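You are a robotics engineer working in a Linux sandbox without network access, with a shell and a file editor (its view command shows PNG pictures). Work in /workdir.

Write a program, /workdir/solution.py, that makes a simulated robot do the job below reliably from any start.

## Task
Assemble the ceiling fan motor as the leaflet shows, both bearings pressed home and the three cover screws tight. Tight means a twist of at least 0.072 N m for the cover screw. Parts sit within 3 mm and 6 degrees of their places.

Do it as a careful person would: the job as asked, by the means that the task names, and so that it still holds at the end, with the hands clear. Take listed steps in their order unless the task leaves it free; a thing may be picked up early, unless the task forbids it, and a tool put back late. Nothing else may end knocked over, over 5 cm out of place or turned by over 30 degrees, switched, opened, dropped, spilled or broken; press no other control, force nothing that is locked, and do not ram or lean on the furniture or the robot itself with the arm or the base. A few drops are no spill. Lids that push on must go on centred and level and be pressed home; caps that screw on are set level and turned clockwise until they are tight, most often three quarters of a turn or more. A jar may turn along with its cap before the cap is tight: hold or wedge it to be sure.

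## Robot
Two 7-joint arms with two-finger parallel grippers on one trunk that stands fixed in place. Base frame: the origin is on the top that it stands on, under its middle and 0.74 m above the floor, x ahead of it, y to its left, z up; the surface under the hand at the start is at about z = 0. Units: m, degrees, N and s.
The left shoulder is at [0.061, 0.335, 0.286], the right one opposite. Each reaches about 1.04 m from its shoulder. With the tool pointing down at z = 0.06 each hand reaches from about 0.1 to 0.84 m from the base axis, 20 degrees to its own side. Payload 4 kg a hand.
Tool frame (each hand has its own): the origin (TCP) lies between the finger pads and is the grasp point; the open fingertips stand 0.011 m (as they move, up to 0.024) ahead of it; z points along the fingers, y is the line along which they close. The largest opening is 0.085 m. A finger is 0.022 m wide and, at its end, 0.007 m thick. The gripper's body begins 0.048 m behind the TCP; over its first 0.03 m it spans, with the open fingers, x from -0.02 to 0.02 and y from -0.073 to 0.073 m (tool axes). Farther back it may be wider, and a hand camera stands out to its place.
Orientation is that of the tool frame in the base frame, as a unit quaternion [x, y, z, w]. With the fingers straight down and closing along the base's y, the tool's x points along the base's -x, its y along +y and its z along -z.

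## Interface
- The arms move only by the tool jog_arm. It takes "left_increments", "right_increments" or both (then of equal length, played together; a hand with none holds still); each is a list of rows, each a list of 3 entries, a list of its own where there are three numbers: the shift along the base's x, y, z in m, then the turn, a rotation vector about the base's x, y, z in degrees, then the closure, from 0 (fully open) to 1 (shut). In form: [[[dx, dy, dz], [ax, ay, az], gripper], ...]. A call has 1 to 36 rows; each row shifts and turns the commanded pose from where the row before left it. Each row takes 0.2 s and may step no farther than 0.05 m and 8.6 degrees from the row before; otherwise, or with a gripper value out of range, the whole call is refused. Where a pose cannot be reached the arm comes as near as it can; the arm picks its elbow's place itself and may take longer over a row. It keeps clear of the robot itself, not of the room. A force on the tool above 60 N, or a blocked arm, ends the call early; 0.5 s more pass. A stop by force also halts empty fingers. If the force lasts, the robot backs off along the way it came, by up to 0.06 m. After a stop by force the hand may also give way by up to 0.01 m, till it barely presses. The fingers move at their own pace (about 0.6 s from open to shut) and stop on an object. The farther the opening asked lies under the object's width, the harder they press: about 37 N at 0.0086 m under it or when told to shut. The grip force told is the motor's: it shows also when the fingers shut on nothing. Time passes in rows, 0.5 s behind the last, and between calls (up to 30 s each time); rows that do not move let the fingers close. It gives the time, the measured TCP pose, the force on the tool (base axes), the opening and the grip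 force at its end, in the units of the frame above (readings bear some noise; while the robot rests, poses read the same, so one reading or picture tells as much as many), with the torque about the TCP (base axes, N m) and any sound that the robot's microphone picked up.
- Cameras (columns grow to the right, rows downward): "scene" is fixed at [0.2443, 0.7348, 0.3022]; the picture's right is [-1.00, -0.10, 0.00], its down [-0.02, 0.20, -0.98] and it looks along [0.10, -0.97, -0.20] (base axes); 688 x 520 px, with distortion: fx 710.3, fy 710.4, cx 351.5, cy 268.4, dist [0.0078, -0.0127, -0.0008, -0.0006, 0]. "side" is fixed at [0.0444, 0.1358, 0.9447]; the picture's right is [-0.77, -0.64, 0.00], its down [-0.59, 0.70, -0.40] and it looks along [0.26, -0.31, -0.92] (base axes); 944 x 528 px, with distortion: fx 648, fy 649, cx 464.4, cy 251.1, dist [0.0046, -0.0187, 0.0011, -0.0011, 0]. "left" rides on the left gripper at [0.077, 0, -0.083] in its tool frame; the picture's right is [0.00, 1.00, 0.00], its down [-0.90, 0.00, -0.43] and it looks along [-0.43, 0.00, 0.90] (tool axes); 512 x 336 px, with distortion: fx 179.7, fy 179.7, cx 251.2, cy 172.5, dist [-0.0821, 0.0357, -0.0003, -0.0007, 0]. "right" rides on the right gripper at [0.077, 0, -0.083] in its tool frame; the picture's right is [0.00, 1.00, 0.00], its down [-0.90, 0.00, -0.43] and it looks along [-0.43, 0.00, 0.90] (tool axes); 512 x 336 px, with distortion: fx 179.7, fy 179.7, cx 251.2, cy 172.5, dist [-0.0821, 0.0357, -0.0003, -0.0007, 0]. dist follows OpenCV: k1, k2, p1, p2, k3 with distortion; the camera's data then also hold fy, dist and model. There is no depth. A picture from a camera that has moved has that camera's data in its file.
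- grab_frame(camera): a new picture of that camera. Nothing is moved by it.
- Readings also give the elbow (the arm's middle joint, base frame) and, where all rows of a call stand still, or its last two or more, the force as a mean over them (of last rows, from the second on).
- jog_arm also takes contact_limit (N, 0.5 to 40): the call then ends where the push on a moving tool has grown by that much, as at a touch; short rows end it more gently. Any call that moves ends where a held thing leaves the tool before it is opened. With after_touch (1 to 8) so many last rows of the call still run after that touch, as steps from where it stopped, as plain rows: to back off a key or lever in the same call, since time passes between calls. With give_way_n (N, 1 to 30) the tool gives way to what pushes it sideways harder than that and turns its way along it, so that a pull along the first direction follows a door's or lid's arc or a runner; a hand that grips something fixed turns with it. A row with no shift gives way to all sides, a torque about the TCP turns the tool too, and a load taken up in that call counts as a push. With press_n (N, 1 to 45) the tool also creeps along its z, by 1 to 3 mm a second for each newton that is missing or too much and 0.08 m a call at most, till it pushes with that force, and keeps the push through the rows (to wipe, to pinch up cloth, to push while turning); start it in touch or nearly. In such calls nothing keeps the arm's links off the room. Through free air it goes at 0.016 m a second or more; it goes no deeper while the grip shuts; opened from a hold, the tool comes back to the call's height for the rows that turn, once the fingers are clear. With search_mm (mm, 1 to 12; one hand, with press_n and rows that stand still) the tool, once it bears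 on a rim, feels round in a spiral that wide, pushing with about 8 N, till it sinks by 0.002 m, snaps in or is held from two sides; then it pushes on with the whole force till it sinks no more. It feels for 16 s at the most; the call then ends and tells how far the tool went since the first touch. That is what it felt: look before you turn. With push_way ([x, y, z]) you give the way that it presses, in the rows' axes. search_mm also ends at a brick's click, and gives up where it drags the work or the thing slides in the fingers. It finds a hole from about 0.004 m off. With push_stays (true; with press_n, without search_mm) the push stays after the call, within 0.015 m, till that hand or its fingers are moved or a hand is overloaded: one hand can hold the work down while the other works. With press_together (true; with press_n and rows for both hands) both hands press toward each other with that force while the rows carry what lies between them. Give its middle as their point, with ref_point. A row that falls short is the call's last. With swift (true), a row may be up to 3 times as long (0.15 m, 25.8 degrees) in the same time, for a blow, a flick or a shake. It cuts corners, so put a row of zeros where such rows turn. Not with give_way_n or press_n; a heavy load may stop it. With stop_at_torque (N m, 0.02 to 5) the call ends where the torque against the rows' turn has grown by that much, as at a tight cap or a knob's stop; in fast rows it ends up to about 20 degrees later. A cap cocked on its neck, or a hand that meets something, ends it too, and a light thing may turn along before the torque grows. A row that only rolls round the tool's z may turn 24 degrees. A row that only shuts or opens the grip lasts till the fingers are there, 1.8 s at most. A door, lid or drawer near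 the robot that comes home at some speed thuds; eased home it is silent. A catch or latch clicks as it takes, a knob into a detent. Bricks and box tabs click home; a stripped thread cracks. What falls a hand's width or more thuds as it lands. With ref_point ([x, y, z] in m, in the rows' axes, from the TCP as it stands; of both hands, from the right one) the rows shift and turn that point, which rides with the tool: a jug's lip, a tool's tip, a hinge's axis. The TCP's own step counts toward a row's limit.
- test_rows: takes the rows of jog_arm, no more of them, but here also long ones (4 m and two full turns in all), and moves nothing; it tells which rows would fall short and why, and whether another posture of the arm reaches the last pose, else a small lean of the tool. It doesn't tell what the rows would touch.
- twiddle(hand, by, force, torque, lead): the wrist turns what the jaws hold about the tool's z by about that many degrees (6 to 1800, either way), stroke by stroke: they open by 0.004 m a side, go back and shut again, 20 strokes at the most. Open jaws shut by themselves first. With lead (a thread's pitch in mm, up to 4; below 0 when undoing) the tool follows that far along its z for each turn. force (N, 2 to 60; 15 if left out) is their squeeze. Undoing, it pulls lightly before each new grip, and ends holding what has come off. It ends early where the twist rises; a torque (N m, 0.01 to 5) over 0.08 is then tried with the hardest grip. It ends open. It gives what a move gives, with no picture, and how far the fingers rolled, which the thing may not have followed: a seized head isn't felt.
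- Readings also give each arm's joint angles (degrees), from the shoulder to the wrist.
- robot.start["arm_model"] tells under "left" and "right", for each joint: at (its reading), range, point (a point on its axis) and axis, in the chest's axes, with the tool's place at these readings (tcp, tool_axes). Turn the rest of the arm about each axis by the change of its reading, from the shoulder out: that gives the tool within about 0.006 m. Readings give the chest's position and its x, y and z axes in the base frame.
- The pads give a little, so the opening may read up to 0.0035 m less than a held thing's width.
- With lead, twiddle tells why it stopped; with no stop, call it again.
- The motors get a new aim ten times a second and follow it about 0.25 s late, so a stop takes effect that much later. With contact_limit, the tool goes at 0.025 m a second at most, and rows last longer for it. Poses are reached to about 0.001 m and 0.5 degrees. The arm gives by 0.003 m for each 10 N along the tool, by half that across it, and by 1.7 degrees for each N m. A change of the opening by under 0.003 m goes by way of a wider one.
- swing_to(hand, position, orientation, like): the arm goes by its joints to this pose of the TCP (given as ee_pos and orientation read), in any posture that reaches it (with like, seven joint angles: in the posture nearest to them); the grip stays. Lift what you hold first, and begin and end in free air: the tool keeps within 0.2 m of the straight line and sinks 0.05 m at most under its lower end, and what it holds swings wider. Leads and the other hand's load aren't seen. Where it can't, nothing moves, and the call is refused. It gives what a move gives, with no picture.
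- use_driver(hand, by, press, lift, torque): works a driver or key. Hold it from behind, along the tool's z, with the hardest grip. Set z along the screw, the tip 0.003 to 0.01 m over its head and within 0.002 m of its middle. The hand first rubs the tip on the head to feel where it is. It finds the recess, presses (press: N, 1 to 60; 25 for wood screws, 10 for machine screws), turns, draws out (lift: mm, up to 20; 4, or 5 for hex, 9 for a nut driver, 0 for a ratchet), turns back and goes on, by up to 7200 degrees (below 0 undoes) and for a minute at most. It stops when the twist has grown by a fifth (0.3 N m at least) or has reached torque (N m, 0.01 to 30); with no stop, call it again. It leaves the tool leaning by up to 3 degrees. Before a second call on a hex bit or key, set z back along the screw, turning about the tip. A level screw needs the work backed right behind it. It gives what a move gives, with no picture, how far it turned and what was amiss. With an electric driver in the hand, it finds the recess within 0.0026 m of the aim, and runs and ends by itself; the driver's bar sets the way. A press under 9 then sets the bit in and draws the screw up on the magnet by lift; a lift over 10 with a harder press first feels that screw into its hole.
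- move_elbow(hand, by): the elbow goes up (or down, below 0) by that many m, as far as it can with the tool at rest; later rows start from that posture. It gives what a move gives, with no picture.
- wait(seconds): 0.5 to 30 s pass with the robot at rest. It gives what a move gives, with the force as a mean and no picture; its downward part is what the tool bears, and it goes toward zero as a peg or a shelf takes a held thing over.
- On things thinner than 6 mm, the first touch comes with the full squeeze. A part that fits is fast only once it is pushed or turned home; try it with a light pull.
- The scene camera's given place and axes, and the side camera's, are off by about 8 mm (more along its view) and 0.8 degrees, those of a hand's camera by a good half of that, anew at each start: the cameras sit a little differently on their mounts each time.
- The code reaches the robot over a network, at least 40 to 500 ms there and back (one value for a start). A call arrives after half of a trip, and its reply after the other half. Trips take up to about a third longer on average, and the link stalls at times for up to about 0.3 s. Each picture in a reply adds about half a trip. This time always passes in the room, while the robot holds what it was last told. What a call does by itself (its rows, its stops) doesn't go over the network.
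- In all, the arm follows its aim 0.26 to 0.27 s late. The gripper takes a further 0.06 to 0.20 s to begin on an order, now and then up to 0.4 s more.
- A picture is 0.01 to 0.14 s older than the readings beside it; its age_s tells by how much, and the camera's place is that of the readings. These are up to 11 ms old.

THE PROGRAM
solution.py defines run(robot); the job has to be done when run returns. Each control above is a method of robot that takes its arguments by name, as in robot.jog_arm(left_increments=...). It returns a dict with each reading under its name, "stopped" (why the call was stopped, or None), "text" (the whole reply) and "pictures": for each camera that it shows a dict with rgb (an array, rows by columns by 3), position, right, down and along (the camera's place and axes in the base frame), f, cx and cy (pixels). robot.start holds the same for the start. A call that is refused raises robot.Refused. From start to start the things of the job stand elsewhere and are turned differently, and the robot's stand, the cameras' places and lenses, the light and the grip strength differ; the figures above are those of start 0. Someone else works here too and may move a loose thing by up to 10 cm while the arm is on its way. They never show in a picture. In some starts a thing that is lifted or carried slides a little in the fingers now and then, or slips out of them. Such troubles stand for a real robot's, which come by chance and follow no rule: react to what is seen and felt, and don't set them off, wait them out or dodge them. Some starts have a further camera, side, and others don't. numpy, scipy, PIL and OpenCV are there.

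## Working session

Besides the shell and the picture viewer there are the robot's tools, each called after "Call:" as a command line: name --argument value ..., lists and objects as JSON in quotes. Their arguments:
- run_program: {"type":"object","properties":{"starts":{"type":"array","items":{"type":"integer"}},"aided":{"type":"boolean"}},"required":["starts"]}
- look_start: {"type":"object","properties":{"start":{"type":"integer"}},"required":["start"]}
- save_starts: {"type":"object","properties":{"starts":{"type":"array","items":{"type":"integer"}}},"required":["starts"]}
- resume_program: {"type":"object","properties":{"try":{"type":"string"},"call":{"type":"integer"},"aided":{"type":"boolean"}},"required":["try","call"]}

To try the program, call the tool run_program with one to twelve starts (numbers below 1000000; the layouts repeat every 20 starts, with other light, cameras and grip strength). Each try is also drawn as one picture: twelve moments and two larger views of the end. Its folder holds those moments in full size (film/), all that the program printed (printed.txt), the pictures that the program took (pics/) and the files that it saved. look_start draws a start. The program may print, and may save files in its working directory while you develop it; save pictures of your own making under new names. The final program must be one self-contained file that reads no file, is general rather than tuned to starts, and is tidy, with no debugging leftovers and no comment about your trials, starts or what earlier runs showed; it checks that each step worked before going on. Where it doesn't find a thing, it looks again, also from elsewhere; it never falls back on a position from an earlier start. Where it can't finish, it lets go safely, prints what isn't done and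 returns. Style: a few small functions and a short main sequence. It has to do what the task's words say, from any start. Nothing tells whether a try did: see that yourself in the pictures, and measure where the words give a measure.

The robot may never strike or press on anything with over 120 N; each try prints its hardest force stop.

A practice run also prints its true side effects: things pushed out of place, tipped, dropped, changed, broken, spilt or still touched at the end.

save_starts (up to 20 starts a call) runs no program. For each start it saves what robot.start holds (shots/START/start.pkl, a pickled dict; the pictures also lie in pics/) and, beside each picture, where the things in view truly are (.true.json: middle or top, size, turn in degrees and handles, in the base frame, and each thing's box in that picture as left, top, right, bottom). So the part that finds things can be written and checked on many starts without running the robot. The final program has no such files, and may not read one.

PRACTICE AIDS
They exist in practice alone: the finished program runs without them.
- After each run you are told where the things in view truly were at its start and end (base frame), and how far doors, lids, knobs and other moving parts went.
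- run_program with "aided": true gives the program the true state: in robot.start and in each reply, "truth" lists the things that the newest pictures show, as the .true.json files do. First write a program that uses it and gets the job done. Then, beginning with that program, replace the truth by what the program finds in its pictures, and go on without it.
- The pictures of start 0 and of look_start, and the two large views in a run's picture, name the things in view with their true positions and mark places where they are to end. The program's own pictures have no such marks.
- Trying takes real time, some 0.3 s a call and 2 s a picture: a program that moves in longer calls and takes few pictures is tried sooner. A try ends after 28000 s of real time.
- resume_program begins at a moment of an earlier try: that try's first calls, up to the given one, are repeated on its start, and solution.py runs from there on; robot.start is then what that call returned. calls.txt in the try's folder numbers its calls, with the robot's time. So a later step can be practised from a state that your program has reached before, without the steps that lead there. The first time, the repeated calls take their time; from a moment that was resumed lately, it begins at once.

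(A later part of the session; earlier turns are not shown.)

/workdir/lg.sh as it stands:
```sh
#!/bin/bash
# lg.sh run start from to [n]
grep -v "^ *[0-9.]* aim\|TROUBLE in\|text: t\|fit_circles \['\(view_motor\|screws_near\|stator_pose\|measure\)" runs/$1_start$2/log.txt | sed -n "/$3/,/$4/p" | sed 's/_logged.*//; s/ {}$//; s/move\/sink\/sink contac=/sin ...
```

Call:
run_program --starts '[124,125,128,129,130,131,132,137,136,123,122,126]'

```text
start 124: the program ran to its end; ended at 1182 s after 835 calls; force stops 1, the hardest at 60 N; side effects: none; picture: runs/036_start124/film.png
truly, at the start (base frame, m): rotor ring middle [0.263, -0.294, 0.009], turned -158.0 degrees; wound stator middle [0.472, -0.374, 0.056], turned -107.0 degrees; upper motor cover middle [0.369, 0.144, 0.021], turned -82.0 degrees; grey dust seal middle [0.102, -0.246, 0.005], turned 139.0 degrees; small black bearing middle [0.159, 0.043, 0.005], turned -87.0 degrees; large red bearing middle [0.229, -0.145, 0.006], turned -35.0 degrees; cover screw middle [0.505, -0.035, 0.041], turned -90.0 degrees; cover screw middle [0.505, -0.065, 0.041], turned -90.0 degrees; cover screw middle [0.505, -0.095, 0.041], turned -90.0 degrees; yellow screwdriver middle [0.505, -0.128, 0.083], turned -90.0 degrees; stator block middle [0.45, -0.29, 0.008], turned -90.0 degrees; yellow sleeve middle [0.32, 0.31, 0.03], turned -90.0 degrees; black sleeve middle [0.32, 0.35, 0.03], turned -90.0 degrees; ceiling fan motor leaflet middle [0.633, -0.068, 0.133], turned -90.0 degrees; lower motor cover middle [0.36, -0.08, 0.018], turned -90.0 degrees; red sleeve middle [0.32, 0.39, 0.03], turned -90.0 degrees
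truly, at the end (base frame, m): rotor ring middle [0.359, -0.079, 0.036], turned -158.0 degrees; wound stator middle [0.359, -0.079, 0.066], turned -7.0 degrees; upper motor cover middle [0.359, -0.079, 0.057], turned -91.0 degrees; grey dust seal middle [0.102, -0.246, 0.005], turned 139.0 degrees; small black bearing middle [0.359, -0.079, 0.013], turned -131.0 degrees; large red bearing middle [0.359, -0.079, 0.06], turned -20.0 degrees; cover screw middle [0.285, -0.078, 0.043], turned 174.0 degrees; cover screw middle [0.477, -0.069, 0.005], turned -51.0 degrees; cover screw middle [0.505, -0.095, 0.041], turned -90.0 degrees; yellow screwdriver middle [0.505, -0.128, 0.083], turned -90.0 degrees; stator block middle [0.45, -0.29, 0.008], turned -90.0 degrees; large stator middle [0.36, 0.57, 0.061], turned -90.0 degrees; ceiling fan motor leaflet middle [0.633, -0.068, 0.133], turned -90.0 degrees; lower motor cover middle [0.359, -0.079, 0.018], turned -91.0 degrees
[press the black bearing home] Trouble: the fingers missed the small black bearing
[press the black bearing home] Trouble: stopped in row 10 (right hand): the held thing left the tool; the commanded pose is now the measured one
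[press the black bearing home] Trouble: stopped in row 8 (right hand): the held thing left the tool; the commanded pose is now the measured one
[press the black bearing home] Trouble: stopped in row 7 (right hand): the held thing left the tool; the commanded pose is now the measured one
[press the black bearing home] Trouble: the small black bearing has slid in the fingers
[set screw 2] Trouble: stopped in row 12 (right hand): the held thing left the tool; the commanded pose is now the measured one
[set screw 2] Trouble: the fingers did not get the stray screw
[set screw 2] Trouble: the fingers did not get the stray screw
[set screw 2] Trouble: the fingers did not get the stray screw
[set screw 2] Trouble: the fingers did not get the stray screw
[set screw 2] Trouble: the fingers did not get the stray screw
[set screw 2] Trouble: the fingers did not get the stray screw
[set screw 2] Trouble: the fingers did not get the stray screw
Not done: set screw 2; set screw 3; tighten screw 1; tighten screw 2; tighten screw 3; put the screwdriver back; fit the dust seal
t 1182.1 real 1447

start 125: the program ran to its end; ended at 1884 s after 1117 calls; force stops 0; side effects: none; picture: runs/036_start125/film.png
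truly, at the start (base frame, m): rotor ring middle [0.218, -0.261, 0.009], turned -85.0 degrees; wound stator middle [0.445, -0.372, 0.056], turned 68.0 degrees; upper motor cover middle [0.287, 0.138, 0.021], turned 106.0 degrees; grey dust seal middle [0.435, -0.21, 0.005], turned -154.0 degrees; small black bearing middle [0.125, -0.057, 0.005], turned 20.0 degrees; large red bearing middle [0.212, -0.011, 0.006], turned 86.0 degrees; cover screw middle [0.505, -0.035, 0.041], turned -90.0 degrees; cover screw middle [0.505, -0.065, 0.041], turned -90.0 degrees; cover screw middle [0.505, -0.095, 0.041], turned -90.0 degrees; yellow screwdriver middle [0.505, -0.128, 0.083], turned -90.0 degrees; stator block middle [0.454, -0.292, 0.008], turned -94.0 degrees; ceiling fan motor leaflet middle [0.637, -0.08, 0.133], turned -90.0 degrees; lower motor cover middle [0.36, -0.08, 0.018], turned -90.0 degrees; yellow sleeve middle [0.32, 0.31, 0.03], turned -90.0 degrees
truly, at the end (base frame, m): rotor ring middle [0.359, -0.08, 0.036], turned -102.0 degrees; wound stator middle [0.359, -0.08, 0.066], turned -161.0 degrees; upper motor cover middle [0.359, -0.079, 0.057], turned 29.0 degrees; grey dust seal middle [0.36, -0.079, 0.083], turned -77.0 degrees; small black bearing middle [0.359, -0.08, 0.013], turned 50.0 degrees; large red bearing middle [0.359, -0.08, 0.06], turned 130.0 degrees; cover screw middle [0.285, -0.079, 0.038], turned 154.0 degrees; cover screw middle [0.396, -0.144, 0.038], turned 97.0 degrees; cover screw middle [0.397, -0.016, 0.038], turned -153.0 degrees; yellow screwdriver middle [0.508, -0.129, 0.082], turned -104.0 degrees; lower motor cover middle [0.359, -0.08, 0.018], turned -90.0 degrees; ceiling fan motor leaflet middle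 [0.637, -0.08, 0.133], turned -90.0 degrees; stator block middle [0.454, -0.292, 0.008], turned -94.0 degrees; large stator middle [0.36, 0.57, 0.061], turned -90.0 degrees
[fit the upper cover] Trouble: stopped in row 9 (right hand): the held thing left the tool; the commanded pose is now the measured one
[fit the upper cover] Trouble: the holes of the two covers do not line up
The motor is assembled.
t 1883.9 real 2759

start 128: the program ran to its end; ended at 1891 s after 1032 calls; force stops 0; side effects: none; picture: runs/036_start128/film.png
truly, at the start (base frame, m): rotor ring middle [0.163, -0.57, 0.009], turned 28.0 degrees; wound stator middle [0.415, -0.609, 0.056], turned 65.0 degrees; upper motor cover middle [0.411, -0.178, 0.021], turned 81.0 degrees; grey dust seal middle [0.133, -0.398, 0.005], turned 57.0 degrees; small black bearing middle [0.251, -0.238, 0.005], turned -26.0 degrees; large red bearing middle [0.174, -0.312, 0.006], turned 140.0 degrees; cover screw middle [0.505, -0.335, 0.041], turned -90.0 degrees; cover screw middle [0.505, -0.365, 0.041], turned -90.0 degrees; cover screw middle [0.505, -0.395, 0.041], turned -90.0 degrees; yellow screwdriver middle [0.505, -0.428, 0.083], turned -90.0 degrees; shielded bearing middle [0.44, 0.1, 0.005], turned -90.0 degrees; stator block middle [0.471, -0.532, 0.008], turned -107.0 degrees; lower motor cover middle [0.36, -0.38, 0.018], turned -90.0 degrees; ceiling fan motor leaflet middle [0.637, -0.38, 0.133], turned -90.0 degrees; yellow sleeve middle [0.32, 0.01, 0.03], turned -90.0 degrees; black sleeve middle [0.32, 0.05, 0.03], turned -90.0 degrees
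truly, at the end (base frame, m): rotor ring middle [0.36, -0.379, 0.036], turned 87.0 degrees; wound stator middle [0.36, -0.379, 0.066], turned 164.0 degrees; upper motor cover middle [0.36, -0.38, 0.057], turned 27.0 degrees; grey dust seal middle [0.359, -0.379, 0.083], turned 117.0 degrees; small black bearing middle [0.36, -0.379, 0.013], turned -44.0 degrees; large red bearing middle [0.36, -0.379, 0.06], turned 165.0 degrees; cover screw middle [0.286, -0.376, 0.038], turned 151.0 degrees; cover screw middle [0.394, -0.445, 0.038], turned 98.0 degrees; cover screw middle [0.4, -0.317, 0.038], turned -151.0 degrees; yellow screwdriver middle [0.507, -0.429, 0.083], turned -92.0 degrees; lower motor cover middle [0.36, -0.379, 0.018], turned -93.0 degrees; ceiling fan motor leaflet middle [0.637, -0.38, 0.133], turned -90.0 degrees; stator block middle [0.471, -0.532, 0.008], turned -107.0 degrees
[press the red bearing home] Trouble: the fingers missed the large red bearing
The motor is assembled.
t 1891.2 real 2657

start 129: the program ran to its end; ended at 1983 s after 1139 calls; force stops 0; side effects: none; picture: runs/036_start129/film.png
truly, at the start (base frame, m): rotor ring middle [0.589, -0.619, 0.009], turned -111.0 degrees; wound stator middle [0.736, -0.399, 0.061], turned -35.0 degrees; upper motor cover middle [0.385, -0.112, 0.021], turned -34.0 degrees; grey dust seal middle [0.495, -0.445, 0.005], turned -78.0 degrees; small black bearing middle [0.311, -0.338, 0.005], turned 167.0 degrees; large red bearing middle [0.221, -0.361, 0.006], turned 129.0 degrees; lower motor cover middle [0.523, -0.297, 0.018], turned -45.0 degrees; yellow screwdriver middle [0.66, -0.228, 0.083], turned -45.0 degrees; ceiling fan motor leaflet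 middle [0.717, -0.1, 0.133], turned -43.0 degrees; yellow sleeve middle [0.219, -0.049, 0.03], turned -45.0 degrees; stator block middle [0.736, -0.399, 0.008], turned -35.0 degrees; black sleeve middle [0.191, -0.021, 0.03], turned -45.0 degrees; shielded bearing middle [0.24, 0.099, 0.005], turned -45.0 degrees; red sleeve middle [0.163, 0.007, 0.03], turned -45.0 degrees
truly, at the end (base frame, m): rotor ring middle [0.522, -0.297, 0.036], turned -85.0 degrees; wound stator middle [0.522, -0.296, 0.066], turned -37.0 degrees; upper motor cover middle [0.522, -0.297, 0.057], turned -48.0 degrees; grey dust seal middle [0.522, -0.296, 0.083], turned 11.0 degrees; small black bearing middle [0.522, -0.297, 0.013], turned 165.0 degrees; large red bearing middle [0.522, -0.296, 0.06], turned 127.0 degrees; cover screw middle [0.593, -0.319, 0.038], turned -64.0 degrees; yellow screwdriver middle [0.658, -0.231, 0.082], turned -46.0 degrees; lower motor cover middle [0.522, -0.297, 0.018], turned -48.0 degrees; ceiling fan motor leaflet middle [0.717, -0.1, 0.133], turned -43.0 degrees; stator leaflet middle [0.257, 0.356, 0.133], turned -45.0 degrees; stator block middle [0.735, -0.4, 0.008], turned -35.0 degrees; shielded bearing middle [0.24, 0.099, 0.005], turned -45.0 degrees
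[fit the upper cover] Trouble: the upper cover has moved
[set screw 2] Trouble: the screw does not go in
The motor is assembled.
t 1982.4 real 2845

start 130: the program ran to its end; ended at 1480 s after 972 calls; force stops 1, the hardest at 60 N; side effects: none; picture: runs/036_start130/film.png
truly, at the start (base frame, m): rotor ring middle [0.269, -0.289, 0.009], turned -93.0 degrees; wound stator middle [0.444, -0.37, 0.056], turned -137.0 degrees; upper motor cover middle [0.431, 0.129, 0.021], turned 85.0 degrees; grey dust seal middle [0.149, -0.131, 0.005], turned 115.0 degrees; small black bearing middle [0.245, 0.244, 0.005], turned -71.0 degrees; large red bearing middle [0.262, 0.046, 0.006], turned 60.0 degrees; cover screw middle [0.505, -0.035, 0.041], turned -90.0 degrees; cover screw middle [0.505, -0.065, 0.041], turned -90.0 degrees; cover screw middle [0.505, -0.095, 0.041], turned -90.0 degrees; yellow screwdriver middle [0.505, -0.128, 0.083], turned -90.0 degrees; yellow sleeve middle [0.32, 0.31, 0.03], turned -90.0 degrees; ceiling fan motor leaflet middle [0.638, -0.077, 0.133], turned -90.0 degrees; stator block middle [0.45, -0.29, 0.008], turned -90.0 degrees; black sleeve middle [0.32, 0.35, 0.03], turned -90.0 degrees; red sleeve middle [0.32, 0.39, 0.03], turned -90.0 degrees; sleeve rack middle [0.32, 0.37, 0.014], turned -90.0 degrees
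truly, at the end (base frame, m): rotor ring middle [0.359, -0.08, 0.036], turned -95.0 degrees; wound stator middle [0.359, -0.08, 0.066], turned -8.0 degrees; upper motor cover middle [0.36, -0.08, 0.057], turned 28.0 degrees; grey dust seal middle [0.359, -0.08, 0.083], turned 101.0 degrees; small black bearing middle [0.36, -0.08, 0.013], turned -61.0 degrees; large red bearing middle [0.359, -0.08, 0.06], turned -19.0 degrees; cover screw middle [0.286, -0.077, 0.038], turned 143.0 degrees; cover screw middle [0.394, -0.146, 0.038], turned 93.0 degrees; cover screw middle [0.399, -0.018, 0.038], turned -147.0 degrees; yellow screwdriver middle [0.503, -0.129, 0.083], turned -104.0 degrees; lower motor cover middle [0.36, -0.08, 0.018], turned -93.0 degrees; ceiling fan motor leaflet middle [0.638, -0.077, 0.133], turned -90.0 degrees; stator block middle [0.45, -0.29, 0.008], turned -90.0 degrees; large stator middle [0.36, 0.57, 0.061], turned -90.0 degrees
[press the black bearing home] Trouble: stopped in row 16 (right hand): the held thing left the tool; the commanded pose is now the measured one
The motor is assembled.
t 1479.9 real 2394

start 131: the program ran to its end; ended at 1970 s after 994 calls; force stops 0; side effects: none; picture: runs/036_start131/film.png
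truly, at the start (base frame, m): rotor ring middle [0.292, -0.305, 0.009], turned 112.0 degrees; wound stator middle [0.456, -0.262, 0.061], turned -92.0 degrees; upper motor cover middle [0.412, 0.154, 0.021], turned -76.0 degrees; grey dust seal middle [0.113, -0.046, 0.005], turned 50.0 degrees; small black bearing middle [0.226, -0.124, 0.005], turned 115.0 degrees; large red bearing middle [0.222, 0.155, 0.006], turned 47.0 degrees; cover screw middle [0.505, -0.035, 0.041], turned -90.0 degrees; cover screw middle [0.505, -0.065, 0.041], turned -90.0 degrees; cover screw middle [0.505, -0.095, 0.041], turned -90.0 degrees; yellow screwdriver middle [0.505, -0.128, 0.083], turned -90.0 degrees; stator block middle [0.456, -0.262, 0.008], turned -92.0 degrees; ceiling fan motor leaflet middle [0.637, -0.08, 0.133], turned -90.0 degrees; yellow sleeve middle [0.32, 0.31, 0.03], turned -90.0 degrees; lower motor cover middle [0.36, -0.08, 0.018], turned -90.0 degrees; black sleeve middle [0.32, 0.35, 0.03], turned -90.0 degrees; red sleeve middle [0.32, 0.39, 0.03], turned -90.0 degrees
truly, at the end (base frame, m): rotor ring middle [0.361, -0.08, 0.036], turned 154.0 degrees; wound stator middle [0.361, -0.08, 0.066], turned -61.0 degrees; upper motor cover middle [0.361, -0.079, 0.057], turned -91.0 degrees; grey dust seal middle [0.361, -0.08, 0.083], turned 77.0 degrees; small black bearing middle [0.361, -0.08, 0.013], turned 143.0 degrees; large red bearing middle [0.361, -0.08, 0.06], turned 16.0 degrees; cover screw middle [0.287, -0.078, 0.038], turned 158.0 degrees; cover screw middle [0.396, -0.145, 0.038], turned 98.0 degrees; cover screw middle [0.399, -0.017, 0.038], turned -157.0 degrees; yellow screwdriver middle [0.502, -0.128, 0.082], turned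 -90.0 degrees; lower motor cover middle [0.361, -0.08, 0.018], turned -91.0 degrees; ceiling fan motor leaflet middle [0.637, -0.08, 0.133], turned -90.0 degrees; stator block middle [0.455, -0.262, 0.008], turned -92.0 degrees; large stator middle [0.36, 0.57, 0.061], turned -90.0 degrees
The motor is assembled.
t 1969.9 real 2772

start 132: the program ran to its end; ended at 1535 s after 933 calls; force stops 0; side effects: none; picture: runs/036_start132/film.png
truly, at the start (base frame, m): rotor ring middle [0.236, -0.296, 0.009], turned -176.0 degrees; wound stator middle [0.412, -0.309, 0.056], turned 176.0 degrees; upper motor cover middle [0.367, 0.162, 0.021], turned -178.0 degrees; grey dust seal middle [0.139, -0.133, 0.005], turned 1.0 degrees; small black bearing middle [0.187, 0.049, 0.005], turned 10.0 degrees; large red bearing middle [0.121, 0.116, 0.006], turned 130.0 degrees; cover screw middle [0.505, -0.035, 0.041], turned -90.0 degrees; cover screw middle [0.505, -0.065, 0.041], turned -90.0 degrees; cover screw middle [0.505, -0.095, 0.041], turned -90.0 degrees; yellow screwdriver middle [0.505, -0.128, 0.083], turned -90.0 degrees; stator block middle [0.47, -0.272, 0.008], turned -116.0 degrees; ceiling fan motor leaflet middle [0.637, -0.08, 0.133], turned -90.0 degrees; lower motor cover middle [0.36, -0.08, 0.018], turned -90.0 degrees; yellow sleeve middle [0.32, 0.31, 0.03], turned -90.0 degrees; black sleeve middle [0.32, 0.35, 0.03], turned -90.0 degrees; red sleeve middle [0.32, 0.39, 0.03], turned -90.0 degrees
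truly, at the end (base frame, m): rotor ring middle [0.359, -0.08, 0.036], turned -158.0 degrees; wound stator middle [0.359, -0.08, 0.066], turned -162.0 degrees; upper motor cover middle [0.358, -0.08, 0.057], turned 149.0 degrees; grey dust seal middle [0.359, -0.08, 0.083], turned -31.0 degrees; small black bearing middle [0.359, -0.081, 0.013], turned -20.0 degrees; large red bearing middle [0.359, -0.08, 0.06], turned 85.0 degrees; cover screw middle [0.285, -0.08, 0.038], turned 150.0 degrees; cover screw middle [0.396, -0.017, 0.038], turned -143.0 degrees; yellow screwdriver middle [0.505, -0.129, 0.083], turned -104.0 degrees; lower motor cover middle [0.359, -0.081, 0.018], turned -91.0 degrees; ceiling fan motor leaflet middle [0.637, -0.08, 0.133], turned -90.0 degrees; stator block middle [0.47, -0.272, 0.008], turned -116.0 degrees; large stator middle [0.36, 0.57, 0.061], turned -90.0 degrees
The motor is assembled.
t 1535.0 real 2477

start 137: the program ran to its end; ended at 1622 s after 906 calls; force stops 0; side effects: none; picture: runs/036_start137/film.png
truly, at the start (base frame, m): rotor ring middle [0.456, -0.559, 0.009], turned -146.0 degrees; wound stator middle [0.717, -0.463, 0.058], turned 25.0 degrees; upper motor cover middle [0.374, -0.116, 0.021], turned -48.0 degrees; grey dust seal middle [0.407, -0.397, 0.005], turned 32.0 degrees; small black bearing middle [0.291, -0.273, 0.005], turned -140.0 degrees; large red bearing middle [0.309, -0.37, 0.006], turned -138.0 degrees; cover screw middle [0.594, -0.162, 0.041], turned -45.0 degrees; cover screw middle [0.615, -0.184, 0.041], turned -45.0 degrees; cover screw middle [0.636, -0.205, 0.041], turned -45.0 degrees; yellow sleeve middle [0.219, -0.049, 0.03], turned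 -45.0 degrees; black sleeve middle [0.191, -0.021, 0.03], turned -45.0 degrees; shielded bearing middle [0.24, 0.099, 0.005], turned -45.0 degrees; red sleeve middle [0.163, 0.007, 0.03], turned -45.0 degrees; sleeve rack middle [0.177, -0.007, 0.014], turned -45.0 degrees; lower motor cover middle [0.523, -0.297, 0.018], turned -45.0 degrees; yellow screwdriver middle [0.66, -0.228, 0.083], turned -45.0 degrees
truly, at the end (base frame, m): rotor ring middle [0.524, -0.297, 0.036], turned -116.0 degrees; wound stator middle [0.524, -0.297, 0.066], turned 39.0 degrees; upper motor cover middle [0.523, -0.297, 0.057], turned -45.0 degrees; grey dust seal middle [0.524, -0.297, 0.083], turned 2.0 degrees; small black bearing middle [0.523, -0.297, 0.013], turned -171.0 degrees; large red bearing middle [0.524, -0.297, 0.06], turned -124.0 degrees; cover screw middle [0.471, -0.349, 0.038], turned -171.0 degrees; cover screw middle [0.595, -0.317, 0.038], turned 144.0 degrees; cover screw middle [0.505, -0.226, 0.038], turned -98.0 degrees; yellow screwdriver middle [0.663, -0.231, 0.083], turned -45.0 degrees; lower motor cover middle [0.523, -0.297, 0.018], turned -45.0 degrees; ceiling fan motor leaflet middle [0.719, -0.101, 0.133], turned -45.0 degrees; stator block middle [0.737, -0.375, 0.008], turned -46.0 degrees; stator leaflet middle [0.257, 0.356, 0.133], turned -45.0 degrees; shielded bearing middle [0.24, 0.099, 0.005], turned -45.0 degrees
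The motor is assembled.
t 1621.3 real 2379

start 136: the program ran to its end; ended at 1528 s after 939 calls; force stops 0; side effects: none; picture: runs/036_start136/film.png
truly, at the start (base frame, m): rotor ring middle [0.265, -0.278, 0.009], turned 110.0 degrees; wound stator middle [0.444, -0.237, 0.056], turned 82.0 degrees; upper motor cover middle [0.4, 0.162, 0.021], turned -75.0 degrees; grey dust seal middle [0.217, 0.024, 0.005], turned 15.0 degrees; small black bearing middle [0.194, -0.109, 0.005], turned 56.0 degrees; large red bearing middle [0.243, 0.078, 0.006], turned -85.0 degrees; cover screw middle [0.505, -0.035, 0.041], turned -90.0 degrees; cover screw middle [0.505, -0.065, 0.041], turned -90.0 degrees; cover screw middle [0.505, -0.095, 0.041], turned -90.0 degrees; yellow screwdriver middle [0.505, -0.128, 0.083], turned -90.0 degrees; stator block middle [0.474, -0.308, 0.008], turned -101.0 degrees; lower motor cover middle [0.36, -0.08, 0.018], turned -90.0 degrees; ceiling fan motor leaflet middle [0.638, -0.092, 0.133], turned -91.0 degrees; yellow sleeve middle [0.32, 0.31, 0.03], turned -90.0 degrees; black sleeve middle [0.32, 0.35, 0.03], turned -90.0 degrees; red sleeve middle [0.32, 0.39, 0.03], turned -90.0 degrees
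truly, at the end (base frame, m): rotor ring middle [0.359, -0.081, 0.036], turned 34.0 degrees; wound stator middle [0.359, -0.08, 0.066], turned -170.0 degrees; upper motor cover middle [0.359, -0.08, 0.057], turned -91.0 degrees; grey dust seal middle [0.359, -0.081, 0.083], turned -45.0 degrees; small black bearing middle [0.359, -0.081, 0.013], turned 55.0 degrees; large red bearing middle [0.359, -0.08, 0.06], turned -100.0 degrees; cover screw middle [0.285, -0.08, 0.038], turned 151.0 degrees; cover screw middle [0.395, -0.145, 0.038], turned 85.0 degrees; cover screw middle [0.397, -0.017, 0.038], turned -142.0 degrees; yellow screwdriver middle [0.504, -0.129, 0.083], turned -89.0 degrees; lower motor cover middle [0.359, -0.081, 0.018], turned -91.0 degrees; ceiling fan motor leaflet middle [0.638, -0.092, 0.133], turned -91.0 degrees; stator block middle [0.474, -0.308, 0.008], turned -101.0 degrees; large stator middle [0.36, 0.57, 0.061], turned -90.0 degrees
The motor is assembled.
t 1527.5 real 2394

start 123: the program ran to its end; ended at 1694 s after 1070 calls; force stops 0; side effects: none; picture: runs/036_start123/film.png
truly, at the start (base frame, m): rotor ring middle [0.57, -0.62, 0.009], turned 57.0 degrees; wound stator middle [0.703, -0.347, 0.056], turned -118.0 degrees; upper motor cover middle [0.375, -0.161, 0.021], turned 57.0 degrees; grey dust seal middle [0.591, -0.45, 0.005], turned -77.0 degrees; small black bearing middle [0.345, -0.43, 0.005], turned 101.0 degrees; large red bearing middle [0.439, -0.487, 0.006], turned -173.0 degrees; cover screw middle [0.594, -0.163, 0.041], turned -45.0 degrees; cover screw middle [0.615, -0.184, 0.041], turned -45.0 degrees; cover screw middle [0.636, -0.205, 0.041], turned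 -45.0 degrees; yellow sleeve middle [0.219, -0.049, 0.03], turned -45.0 degrees; black sleeve middle [0.191, -0.021, 0.03], turned -45.0 degrees; red sleeve middle [0.163, 0.007, 0.03], turned -45.0 degrees; shielded bearing middle [0.24, 0.099, 0.005], turned -45.0 degrees; sleeve rack middle [0.177, -0.007, 0.014], turned -45.0 degrees; blue sleeve middle [0.134, 0.035, 0.03], turned -45.0 degrees; yellow screwdriver middle [0.66, -0.228, 0.083], turned -45.0 degrees
truly, at the end (base frame, m): rotor ring middle [0.523, -0.297, 0.036], turned 84.0 degrees; wound stator middle [0.523, -0.297, 0.066], turned -79.0 degrees; upper motor cover middle [0.523, -0.297, 0.057], turned 73.0 degrees; grey dust seal middle [0.523, -0.297, 0.083], turned -33.0 degrees; small black bearing middle [0.523, -0.297, 0.013], turned 146.0 degrees; large red bearing middle [0.523, -0.297, 0.06], turned -159.0 degrees; cover screw middle [0.468, -0.347, 0.038], turned -159.0 degrees; cover screw middle [0.593, -0.319, 0.038], turned 121.0 degrees; yellow screwdriver middle [0.659, -0.23, 0.083], turned -29.0 degrees; lower motor cover middle [0.523, -0.297, 0.018], turned -47.0 degrees; ceiling fan motor leaflet middle [0.708, -0.094, 0.133], turned -45.0 degrees; stator leaflet middle [0.257, 0.356, 0.133], turned -45.0 degrees; stator block middle [0.752, -0.396, 0.008], turned -39.0 degrees; shielded bearing middle [0.24, 0.099, 0.005], turned -45.0 degrees
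[press the black bearing home] Trouble: the small black bearing has moved
[tighten screw 3] Trouble: the screwdriver has slid in the fingers
The motor is assembled.
t 1693.6 real 2580

start 122: the program ran to its end; ended at 1440 s after 939 calls; force stops 0; side effects: none; picture: runs/036_start122/film.png
truly, at the start (base frame, m): rotor ring middle [0.187, -0.592, 0.009], turned 164.0 degrees; wound stator middle [0.459, -0.609, 0.056], turned -86.0 degrees; upper motor cover middle [0.423, -0.142, 0.021], turned -79.0 degrees; grey dust seal middle [0.151, -0.381, 0.005], turned 120.0 degrees; small black bearing middle [0.288, -0.184, 0.005], turned 179.0 degrees; large red bearing middle [0.207, -0.23, 0.006], turned -36.0 degrees; cover screw middle [0.505, -0.335, 0.041], turned -90.0 degrees; cover screw middle [0.505, -0.365, 0.041], turned -90.0 degrees; cover screw middle [0.505, -0.395, 0.041], turned -90.0 degrees; yellow screwdriver middle [0.505, -0.428, 0.083], turned -90.0 degrees; stator block middle [0.473, -0.518, 0.008], turned -91.0 degrees; ceiling fan motor leaflet middle [0.637, -0.38, 0.133], turned -90.0 degrees; shielded bearing middle [0.44, 0.1, 0.005], turned -90.0 degrees; yellow sleeve middle [0.32, 0.01, 0.03], turned -90.0 degrees; lower motor cover middle [0.36, -0.38, 0.018], turned -90.0 degrees; black sleeve middle [0.32, 0.05, 0.03], turned -90.0 degrees
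truly, at the end (base frame, m): rotor ring middle [0.359, -0.38, 0.036], turned -135.0 degrees; wound stator middle [0.359, -0.38, 0.066], turned 10.0 degrees; upper motor cover middle [0.359, -0.38, 0.057], turned -90.0 degrees; grey dust seal middle [0.358, -0.379, 0.083], turned -164.0 degrees; small black bearing middle [0.359, -0.38, 0.013], turned 150.0 degrees; large red bearing middle [0.359, -0.38, 0.06], turned -50.0 degrees; cover screw middle [0.285, -0.38, 0.038], turned 149.0 degrees; cover screw middle [0.396, -0.444, 0.038], turned 96.0 degrees; cover screw middle [0.395, -0.316, 0.038], turned -149.0 degrees; yellow screwdriver middle [0.505, -0.429, 0.083], turned -89.0 degrees; lower motor cover middle [0.359, -0.38, 0.018], turned -90.0 degrees; stator block middle [0.473, -0.518, 0.008], turned -91.0 degrees; ceiling fan motor leaflet middle [0.637, -0.38, 0.133], turned -90.0 degrees
The motor is assembled.
t 1439.7 real 2300

start 126: the program ran to its end; ended at 1461 s after 921 calls; force stops 0; side effects: none; picture: runs/036_start126/film.png
truly, at the start (base frame, m): rotor ring middle [0.518, -0.592, 0.009], turned -89.0 degrees; wound stator middle [0.765, -0.431, 0.056], turned 93.0 degrees; upper motor cover middle [0.409, -0.138, 0.021], turned -137.0 degrees; grey dust seal middle [0.375, -0.49, 0.005], turned -91.0 degrees; small black bearing middle [0.212, -0.141, 0.005], turned 47.0 degrees; large red bearing middle [0.276, -0.241, 0.006], turned -8.0 degrees; lower motor cover middle [0.523, -0.297, 0.018], turned -45.0 degrees; yellow screwdriver middle [0.66, -0.228, 0.083], turned -45.0 degrees; ceiling fan motor leaflet middle [0.715, -0.098, 0.133], turned -44.0 degrees; yellow sleeve middle [0.219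, -0.049, 0.03], turned -45.0 degrees; black sleeve middle [0.191, -0.021, 0.03], turned -45.0 degrees; shielded bearing middle [0.24, 0.099, 0.005], turned -45.0 degrees; red sleeve middle [0.163, 0.007, 0.03], turned -45.0 degrees
truly, at the end (base frame, m): rotor ring middle [0.522, -0.297, 0.036], turned -62.0 degrees; wound stator middle [0.522, -0.297, 0.066], turned 136.0 degrees; upper motor cover middle [0.522, -0.297, 0.057], turned -167.0 degrees; grey dust seal middle [0.523, -0.297, 0.083], turned -60.0 degrees; small black bearing middle [0.522, -0.297, 0.013], turned 0.0 degrees; large red bearing middle [0.522, -0.297, 0.06], turned -40.0 degrees; cover screw middle [0.593, -0.319, 0.038], turned 138.0 degrees; yellow screwdriver middle [0.659, -0.231, 0.082], turned -46.0 degrees; lower motor cover middle [0.522, -0.297, 0.018], turned -47.0 degrees; ceiling fan motor leaflet middle [0.715, -0.098, 0.133], turned -44.0 degrees; stator block middle [0.714, -0.366, 0.008], turned -44.0 degrees; stator leaflet middle [0.257, 0.356, 0.133], turned -45.0 degrees; shielded bearing middle [0.24, 0.099, 0.005], turned -45.0 degrees
The motor is assembled.
t 1461.4 real 2307
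```

```bash
cd /workdir && grep -n "exceed\|above 60\|force on the tool \(was\|went\|rose\)\|blocked" runs/036_start124/log.txt runs/036_start130/log.txt | cut -c1-330; ./lg.sh 036 124 "===== find" "===== press the black" 90 230
```

```text
  98.5 ===== find the parts True None call 59 real 153
 101.0 #63 p016_inspect_find_place
 101.0 find small black bearing [0.1584 0.0432 0.    ] 
 104.0 #67 p017_pick_place_fit_black_bearing
 104.0 fit_circles ['pick'] shift [ 0.1 -0.3  0. ] tilt 0.0 q 0.80
 117.9 close_on TROUBLE the fingers missed the small black bearing w 0.0002
 117.9 pick TROUBLE the fingers missed the small black bearing w 0.0002
 132.3 #89 p018_inspect_find_place
 132.3 find small black bearing [0.2203 0.0033 0.    ] 
 135.9 #93 p019_pick_place_fit_black_bearing
 135.9 fit_circles ['pick'] shift [-0.1  0.4  0. ] tilt 0.0 q 0.71
 149.4 close_on small black bearing miss [ 0.7 -0.9 -0.3] w 0.0324 grip 23.2
 152.7 #109 p020_look_in_hand_pick_place_fit_black_bearin
 152.7 fit_circles ['look_in_hand'] shift [ 0.4 -0.3 -0. ] tilt 0.2 q 0.42
 152.7 look_in_hand small black bearing held [ 0.7 -0.1 27.9] [ 0.003  0.004 -1.   ] w 0.0324 
 152.7 pick small black bearing hand roll 56 tilt 0
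 152.7 #111 travel/carry/place  [0.2975, -0.0324, 0.0993] F [-0.3, 0.2, 0.1] T [0.05, 0.01, 0.02] w 0.0001 row 10: the held thing left the tool
 168.9 #120 p021_inspect_find_place
 168.9 find small black bearing [ 0.246  -0.0048  0.    ] 
 173.3 #124 p022_pick_place_fit_black_bearing
 173.3 fit_circles ['pick'] shift [-0.4 -0.4  0. ] tilt 0.0 q 0.73
 186.7 close_on small black bearing miss [-1.   0.2 -0.6] w 0.0315 grip 23.1
 190.0 #140 p023_look_in_hand_pick_place_fit_black_bearin
 190.0 fit_circles ['look_in_hand'] shift [ 0.3 -0.4  0.5] tilt 0.0 q 0.77
 190.0 look_in_hand small black bearing held [ 1.4 -0.1 27.1] [ 0.002 -0.002 -1.   ] w 0.0315 
 190.0 pick small black bearing hand roll -90 tilt 0
 190.0 #142 travel/carry/place  [0.2837, -0.0241, 0.0964] F [-0.3, -0.4, 0.0] T [0.02, 0.08, 0.02] w 0.0002 row 8: the held thing left the tool
 208.0 #151 p024_inspect_find_place
 208.0 find small black bearing [0.2612 0.0374 0.    ] 
 211.4 #155 p025_pick_place_fit_black_bearing
 211.4 fit_circles ['pick'] shift [0.  0.4 0. ] tilt 0.0 q 0.69
 224.9 close_on small black bearing miss [0.6 0.2 0.2] w 0.0322 grip 23.5
 228.2 #171 p026_look_in_hand_pick_place_fit_black_bearin
 228.2 fit_circles ['look_in_hand'] shift [ 1.  -0.5 -0.2] tilt 0.2 q 0.44
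 228.2 look_in_hand small black bearing held [-0.9  0.2 28.6] [ 0.008 -0.    -1.   ] w 0.0322 
 228.2 pick small black bearing hand roll 43 tilt 0
 228.2 #173 travel/carry/place  [0.3057, -0.0042, 0.0988] F [1.0, -0.6, 0.0] T [0.11, 0.11, -0.01] w 0.0 row 7: the held thing left the tool
 244.1 #182 p027_inspect_find_place
 244.1 find small black bearing [0.242  0.0298 0.    ] 
 248.0 #186 p028_pick_place_fit_black_bearing
 248.0 fit_circles ['pick'] shift [-0.1  0.   0. ] tilt 0.0 q 0.71
 259.3 close_on small black bearing miss [-0.7 -0.5  0.8] w 0.0319 grip 22.5
 262.6 #199 p029_look_in_hand_pick_place_fit_black_bearin
 262.6 fit_circles ['look_in_hand'] shift [0. 0. 0.] tilt 0.0 q 0.00
 262.6 look_in_hand TROUBLE the small black bearing has slid in the fingers w 0.0001
 262.6 pick TROUBLE the small black bearing has slid in the fingers w 0.0001
 276.9 #208 p030_inspect_find_place
 276.9 find small black bearing [0.2417 0.0295 0.    ] 
 280.4 #212 p031_pick_place_fit_black_bearing
 280.4 fit_circles ['pick'] shift [-0.3  0.2  0. ] tilt 0.0 q 0.69
 293.7 close_on small black bearing miss [ 0.3 -0.5  0. ] w 0.0314 grip 22.5
 297.1 #228 p032_look_in_hand_pick_place_fit_black_bearin
 297.1 fit_circles ['look_in_hand'] shift [ 0.6 -0.7  0. ] tilt 0.2 q 0.54
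 297.1 look_in_hand small black bearing held [-0.1  0.3 28.2] [ 0.001 -0.003 -1.   ] w 0.0314 
 297.1 pick small black bearing hand roll 42 tilt 0
 302.6 #232 p033_look_in_hand_place_fit_black_bearing_log
 302.6 fit_circles ['look_in_hand'] shift [-0.   0.7 -0.1] tilt 0.3 q 0.34
 302.6 look_in_hand small black bearing held [ 0.4 -0.1 28.2] [ 0.001 -0.001 -1.   ] w 0.0314 
 311.6 #239 sink 3.5 [0.3602, -0.08, 0.0373] F [-0.3, 0.6, -0.4] T [0.04, 0.02, -0.02] w 0.0314 row 9: touch
 314.1    sunk: foot [ 0.3599 -0.08    0.0091] F [-0.3, 0.6, -0.4] T [0.04, 0.02, -0.02]
 316.3 insert small black bearing
 325.2 #251 sink 3 [0.3603, -0.0807, 0.0433] F [0.5, -0.5, 0.2] T [-0.01, 0.0, 0.05] w 0.016 row 8: touch
 327.4 #252 rest/press/press_home press_=25 [0.3606, -0.0806, 0.0421] F [-2.3, -3.5, 26.0] T [-0.12, 0.15, 0.02] w 0.016  {'heard': 'snap'}
 330.5 press excess -0.0001
 330.5 ===== press the black bearing home True snap call 253 real 400
```

```bash
cd /workdir && ./lg.sh 036 130 "===== find" "===== press the black" 50 260
```

```text
  92.5 ===== find the parts True None call 59 real 140
  96.6 #63 p016_inspect_find_place
  96.6 find small black bearing [0.2452 0.2444 0.    ] 
  99.1 #67 p017_pick_place_fit_black_bearing
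  99.1 fit_circles ['pick'] shift [-0.   0.1  0. ] tilt 0.0 q 0.73
 110.3 close_on small black bearing miss [ 0.1  0.  -0.1] w 0.0322 grip 22.7
 113.5 #81 p018_look_in_hand_pick_place_fit_black_bearin
 113.5 fit_circles ['look_in_hand'] shift [ 0.2 -0.5 -0. ] tilt 0.2 q 0.54
 113.5 look_in_hand small black bearing held [-0.5  0.3 28.1] [ 0.003 -0.001 -1.   ] w 0.0322 
 113.5 pick small black bearing hand roll 3 tilt 0
 113.5 #83 travel/carry/place  [0.3481, 0.0479, 0.1003] F [0.5, -0.5, 0.0] T [0.04, 0.07, 0.0] w 0.0 row 16: the held thing left the tool
 131.8 #92 p019_inspect_find_place
 135.5 #96 p020_places_to_try_find_place
 139.5 #100 p021_inspect_find_place
 139.5 find small black bearing [0.3382 0.0594 0.    ] 
 143.2 #104 p022_pick_place_fit_black_bearing
 143.2 fit_circles ['pick'] shift [0.7 0.3 0. ] tilt 0.0 q 0.74
 155.9 close_on small black bearing miss [-0.2 -0.1  0. ] w 0.0314 grip 23.2
 159.1 #120 p023_look_in_hand_pick_place_fit_black_bearin
 159.1 fit_circles ['look_in_hand'] shift [-0.2 -0.7  0.1] tilt 0.1 q 0.62
 159.1 look_in_hand small black bearing held [-0.5  0.3 28.1] [ 0.002  0.001 -1.   ] w 0.0314 
 159.1 pick small black bearing hand roll 5 tilt 0
 163.1 #124 p024_look_in_hand_place_fit_black_bearing_log
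 163.1 fit_circles ['look_in_hand'] shift [0.1 0.7 0.1] tilt 0.3 q 0.37
 163.1 look_in_hand small black bearing held [ 0.2  0.2 28.1] [ 0.006  0.002 -1.   ] w 0.0314 
 171.7 #131 sink 3.5 [0.3599, -0.0801, 0.0374] F [-0.1, 0.6, 0.4] T [0.01, -0.01, 0.01] w 0.0314 row 9: touch
 174.0    sunk: foot [ 0.3598 -0.0794  0.0093] F [-0.1, 0.6, 0.4] T [0.01, -0.01, 0.01]
 176.2 insert small black bearing
 184.3 #143 sink 3 [0.3595, -0.0803, 0.0435] F [-0.1, -0.4, 1.5] T [-0.02, -0.01, -0.01] w 0.0159 row 8: touch
 186.4 #144 rest/press/press_home press_=25 [0.3601, -0.0803, 0.0422] F [-2.8, -3.4, 24.9] T [-0.04, 0.22, 0.07] w 0.0166  {'heard': 'snap'}
 189.3 press excess -0.0000
 189.3 ===== press the black bearing home True snap call 145 real 270
```

```bash
cd /workdir && for s in 124 130; do echo == $s; grep -n "#" runs/036_start$s/log.txt | grep -v "touch\|p[0-9][0-9][0-9]_\|press_=\|left the tool" | cut -c1-330 | head; grep -i "force\|60" runs/036_start$s/calls.txt | grep -iv "as much as was asked" | grep -i "stop" | cut -c1-300 | head -5; done; head -5 runs/036_start124/calls.txt | cut -c1-300; ./lg.sh 036 124 "===== set screw 1" "ZZZ" 70 220
```

```text
== 124
305: 849.7 #636 travel/grab/grab_anyhow  [0.4734, -0.0696, 0.0618] F [-0.1, -0.5, 1.1] T [0.0, -0.02, -0.03] w 0.0302 row 17: the force on the tool passed its limit at 60 N (the readings are from after the stop) {'stops so far': '1, the hardest at 60 N'}
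== 130
233: 617.2 #479 move/sink/sink contac=3.5 [0.3984, -0.149, 0.0721] F [-0.1, 0.2, 0.2] T [-0.01, -0.01, 0.0] w 0.0089 row 8: the force on the tool passed its limit at 60 N (the readings are from after the stop) {'stops so far': '1, the hardest at 60 N'}
1 6.0 s jog_arm
2 7.2 s jog_arm
3 15.0 s swing_to
4 16.2 s jog_arm
5 17.3 s wait
 730.6 ===== set screw 1 True None call 557 real 972
 736.5 #560 p066_kit_views_set_screw
 743.4 #563 p067_kit_views_set_screw
 746.6 #566 p068_kit_views_set_screw
 746.6 spot_near ['find_screw'] 0.155 [-0.2 -1.5]
 746.6 fit_circles ['find_screw'] shift [-0.   0.3  0. ] tilt 0.0 q 1.00
 746.6 find_screw [ 0.5043 -0.0652  0.033 ] 
 761.7 close_on screw miss [ 0.3  0.2 -0.3] w 0.0087 grip 22.2
 764.9 pinch_screw held [ 4.4 -0.  34.8] w 0.0087
 764.9 #585 travel/carry/set_screw  [0.4544, -0.0939, 0.165] F [0.2, -0.4, -0.4] T [0.02, -0.02, -0.02] w 0.0 row 12: the held thing left the tool {'heard': 'thud'}
 780.4 #593 p069_kit_views_find_stray_recover_screw_set_s
 787.3 #596 p070_kit_views_find_stray_recover_screw_set_s
 790.5 #599 p071_kit_views_find_stray_recover_screw_set_s
 790.5 find_stray [117, 9, 0] []
 797.9 #602 move/aim/grab contac=5 [0.4732, -0.0675, 0.0619] F [-2.1, -1.3, 4.0] T [0.02, -0.02, 0.02] w 0.0299 row 3: touch
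 799.0 #603 sink 3 [0.4733, -0.0674, 0.0619] F [-0.5, -0.5, 1.7] T [-0.01, -0.03, 0.0] w 0.0299 row 3: touch
 803.4 grab TROUBLE the fingers did not get the stray screw w 0.0
 817.5 #617 sink 3 [0.5063, -0.0641, 0.0649] F [-0.1, 1.2, 0.6] T [0.0, 0.0, 0.01] w 0.0301 row 11: touch
 823.7 grab TROUBLE the fingers did not get the stray screw w 0.0
 823.7 recover_screw TROUBLE the fingers did not get the stray screw w 0.0
 838.5 #628 p072_kit_views_find_stray_recover_screw_set_s
 846.2 #631 p073_kit_views_find_stray_recover_screw_set_s
 849.7 #634 p074_kit_views_find_stray_recover_screw_set_s
 849.7 find_stray [117, 9, 0] []
 849.7 #636 travel/grab/grab_anyhow  [0.4734, -0.0696, 0.0618] F [-0.1, -0.5, 1.1] T [0.0, -0.02, -0.03] w 0.0302 row 17: the force on the tool passed its limit at 60 N (the readings are from after the stop) {'stops so f
 858.5 grab TROUBLE stopped in row 17 (right hand): the force on the tool passed its limit at 60 N (the readings are from after the stop); the commanded pose is now the measured one w 0.0302
 872.4 #647 sink 3 [0.5044, -0.0647, 0.0636] F [0.8, 0.3, 0.5] T [-0.02, -0.01, 0.01] w 0.0302 row 12: touch {'stops so far': '1, the hardest at 60 N'}
 878.7 grab TROUBLE the fingers did not get the stray screw w 0.0
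 878.7 recover_screw TROUBLE the fingers did not get the stray screw w 0.0
 891.7 #658 p075_kit_views_find_stray_recover_screw_set_s
 898.8 #661 p076_kit_views_find_stray_recover_screw_set_s
 902.0 #664 p077_kit_views_find_stray_recover_screw_set_s
 902.0 find_stray [117, 9, 0] []
 910.5 #667 move/aim/grab contac=5 [0.4724, -0.0685, 0.0609] F [-0.9, 0.1, -0.6] T [0.01, 0.02, -0.03] w 0.0302 row 2: touch {'stops so far': '1, the hardest at 60 N'}
 918.3 grab TROUBLE the fingers did not get the stray screw w 0.0
 933.2 #682 sink 3 [0.5053, -0.0641, 0.0648] F [0.5, 0.6, 1.7] T [0.03, -0.04, 0.0] w 0.0302 row 11: touch {'stops so far': '1, the hardest at 60 N'}
 939.2 grab TROUBLE the fingers did not get the stray screw w 0.0002
 939.2 recover_screw TROUBLE the fingers did not get the stray screw w 0.0002
 953.0 #693 p078_kit_views_find_stray_recover_screw_set_s
 960.0 #696 p079_kit_views_find_stray_recover_screw_set_s
 963.3 #699 p080_kit_views_find_stray_recover_screw_set_s
 963.3 find_stray [117, 9, 0] []
 976.5 #707 sink 3 [0.4727, -0.0676, 0.0362] F [-2.6, 0.1, 0.9] T [0.0, 0.03, -0.06] w 0.03 row 3: touch {'stops so far': '1, the hardest at 60 N'}
 981.0 grab TROUBLE the fingers did not get the stray screw w 0.0001
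 993.1 #718 sink 3 [0.5058, -0.0653, 0.0633] F [0.1, 0.3, 1.0] T [0.05, 0.02, -0.02] w 0.0302 row 11: touch {'stops so far': '1, the hardest at 60 N'}
 999.0 grab TROUBLE the fingers did not get the stray screw w 0.0
 999.0 recover_screw TROUBLE the fingers did not get the stray screw w 0.0
1012.2 #729 p081_kit_views_find_stray_recover_screw_set_s
1019.3 #732 p082_kit_views_find_stray_recover_screw_set_s
1022.6 #735 p083_kit_views_find_stray_recover_screw_set_s
1022.6 find_stray [116, 9, 0] []
1031.1 #738 move/aim/grab contac=5 [0.4725, -0.068, 0.0617] F [-1.3, -0.3, 0.6] T [-0.03, 0.02, -0.01] w 0.0301 row 3: touch {'stops so far': '1, the hardest at 60 N'}
1032.3 #739 sink 3 [0.4727, -0.0681, 0.0618] F [-0.9, -0.4, -0.5] T [-0.02, 0.03, 0.0] w 0.0301 row 2: touch {'stops so far': '1, the hardest at 60 N'}
1036.7 grab TROUBLE the fingers did not get the stray screw w 0.0002
1050.6 #753 sink 3 [0.5047, -0.0647, 0.0637] F [-1.0, -0.3, 0.0] T [-0.02, 0.01, 0.01] w 0.03 row 11: touch {'stops so far': '1, the hardest at 60 N'}
1056.6 grab TROUBLE the fingers did not get the stray screw w 0.0
1056.6 recover_screw TROUBLE the fingers did not get the stray screw w 0.0
1069.9 #764 p084_kit_views_find_stray_recover_screw_set_s
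1076.7 #767 p085_kit_views_find_stray_recover_screw_set_s
1080.0 #770 p086_kit_views_find_stray_recover_screw_set_s
1080.0 find_stray [117, 9, 0] []
1092.5 #778 sink 3 [0.4729, -0.0678, 0.036] F [-4.0, -0.7, 1.5] T [0.0, 0.01, 0.04] w 0.0294 row 2: touch {'stops so far': '1, the hardest at 60 N'}
1096.9 grab TROUBLE the fingers did not get the stray screw w 0.0001
1109.6 #791 sink 3 [0.5047, -0.0649, 0.0637] F [-0.1, -0.2, 0.6] T [0.01, -0.03, 0.02] w 0.03 row 12: touch {'stops so far': '1, the hardest at 60 N'}
1116.1 grab TROUBLE the fingers did not get the stray screw w 0.0001
1116.1 recover_screw TROUBLE the fingers did not get the stray screw w 0.0001
1129.1 #802 p087_kit_views_find_stray_recover_screw_set_s
1136.0 #805 p088_kit_views_find_stray_recover_screw_set_s
1139.3 #808 p089_kit_views_find_stray_recover_screw_set_s
1139.3 find_stray [117, 9, 0] []
```

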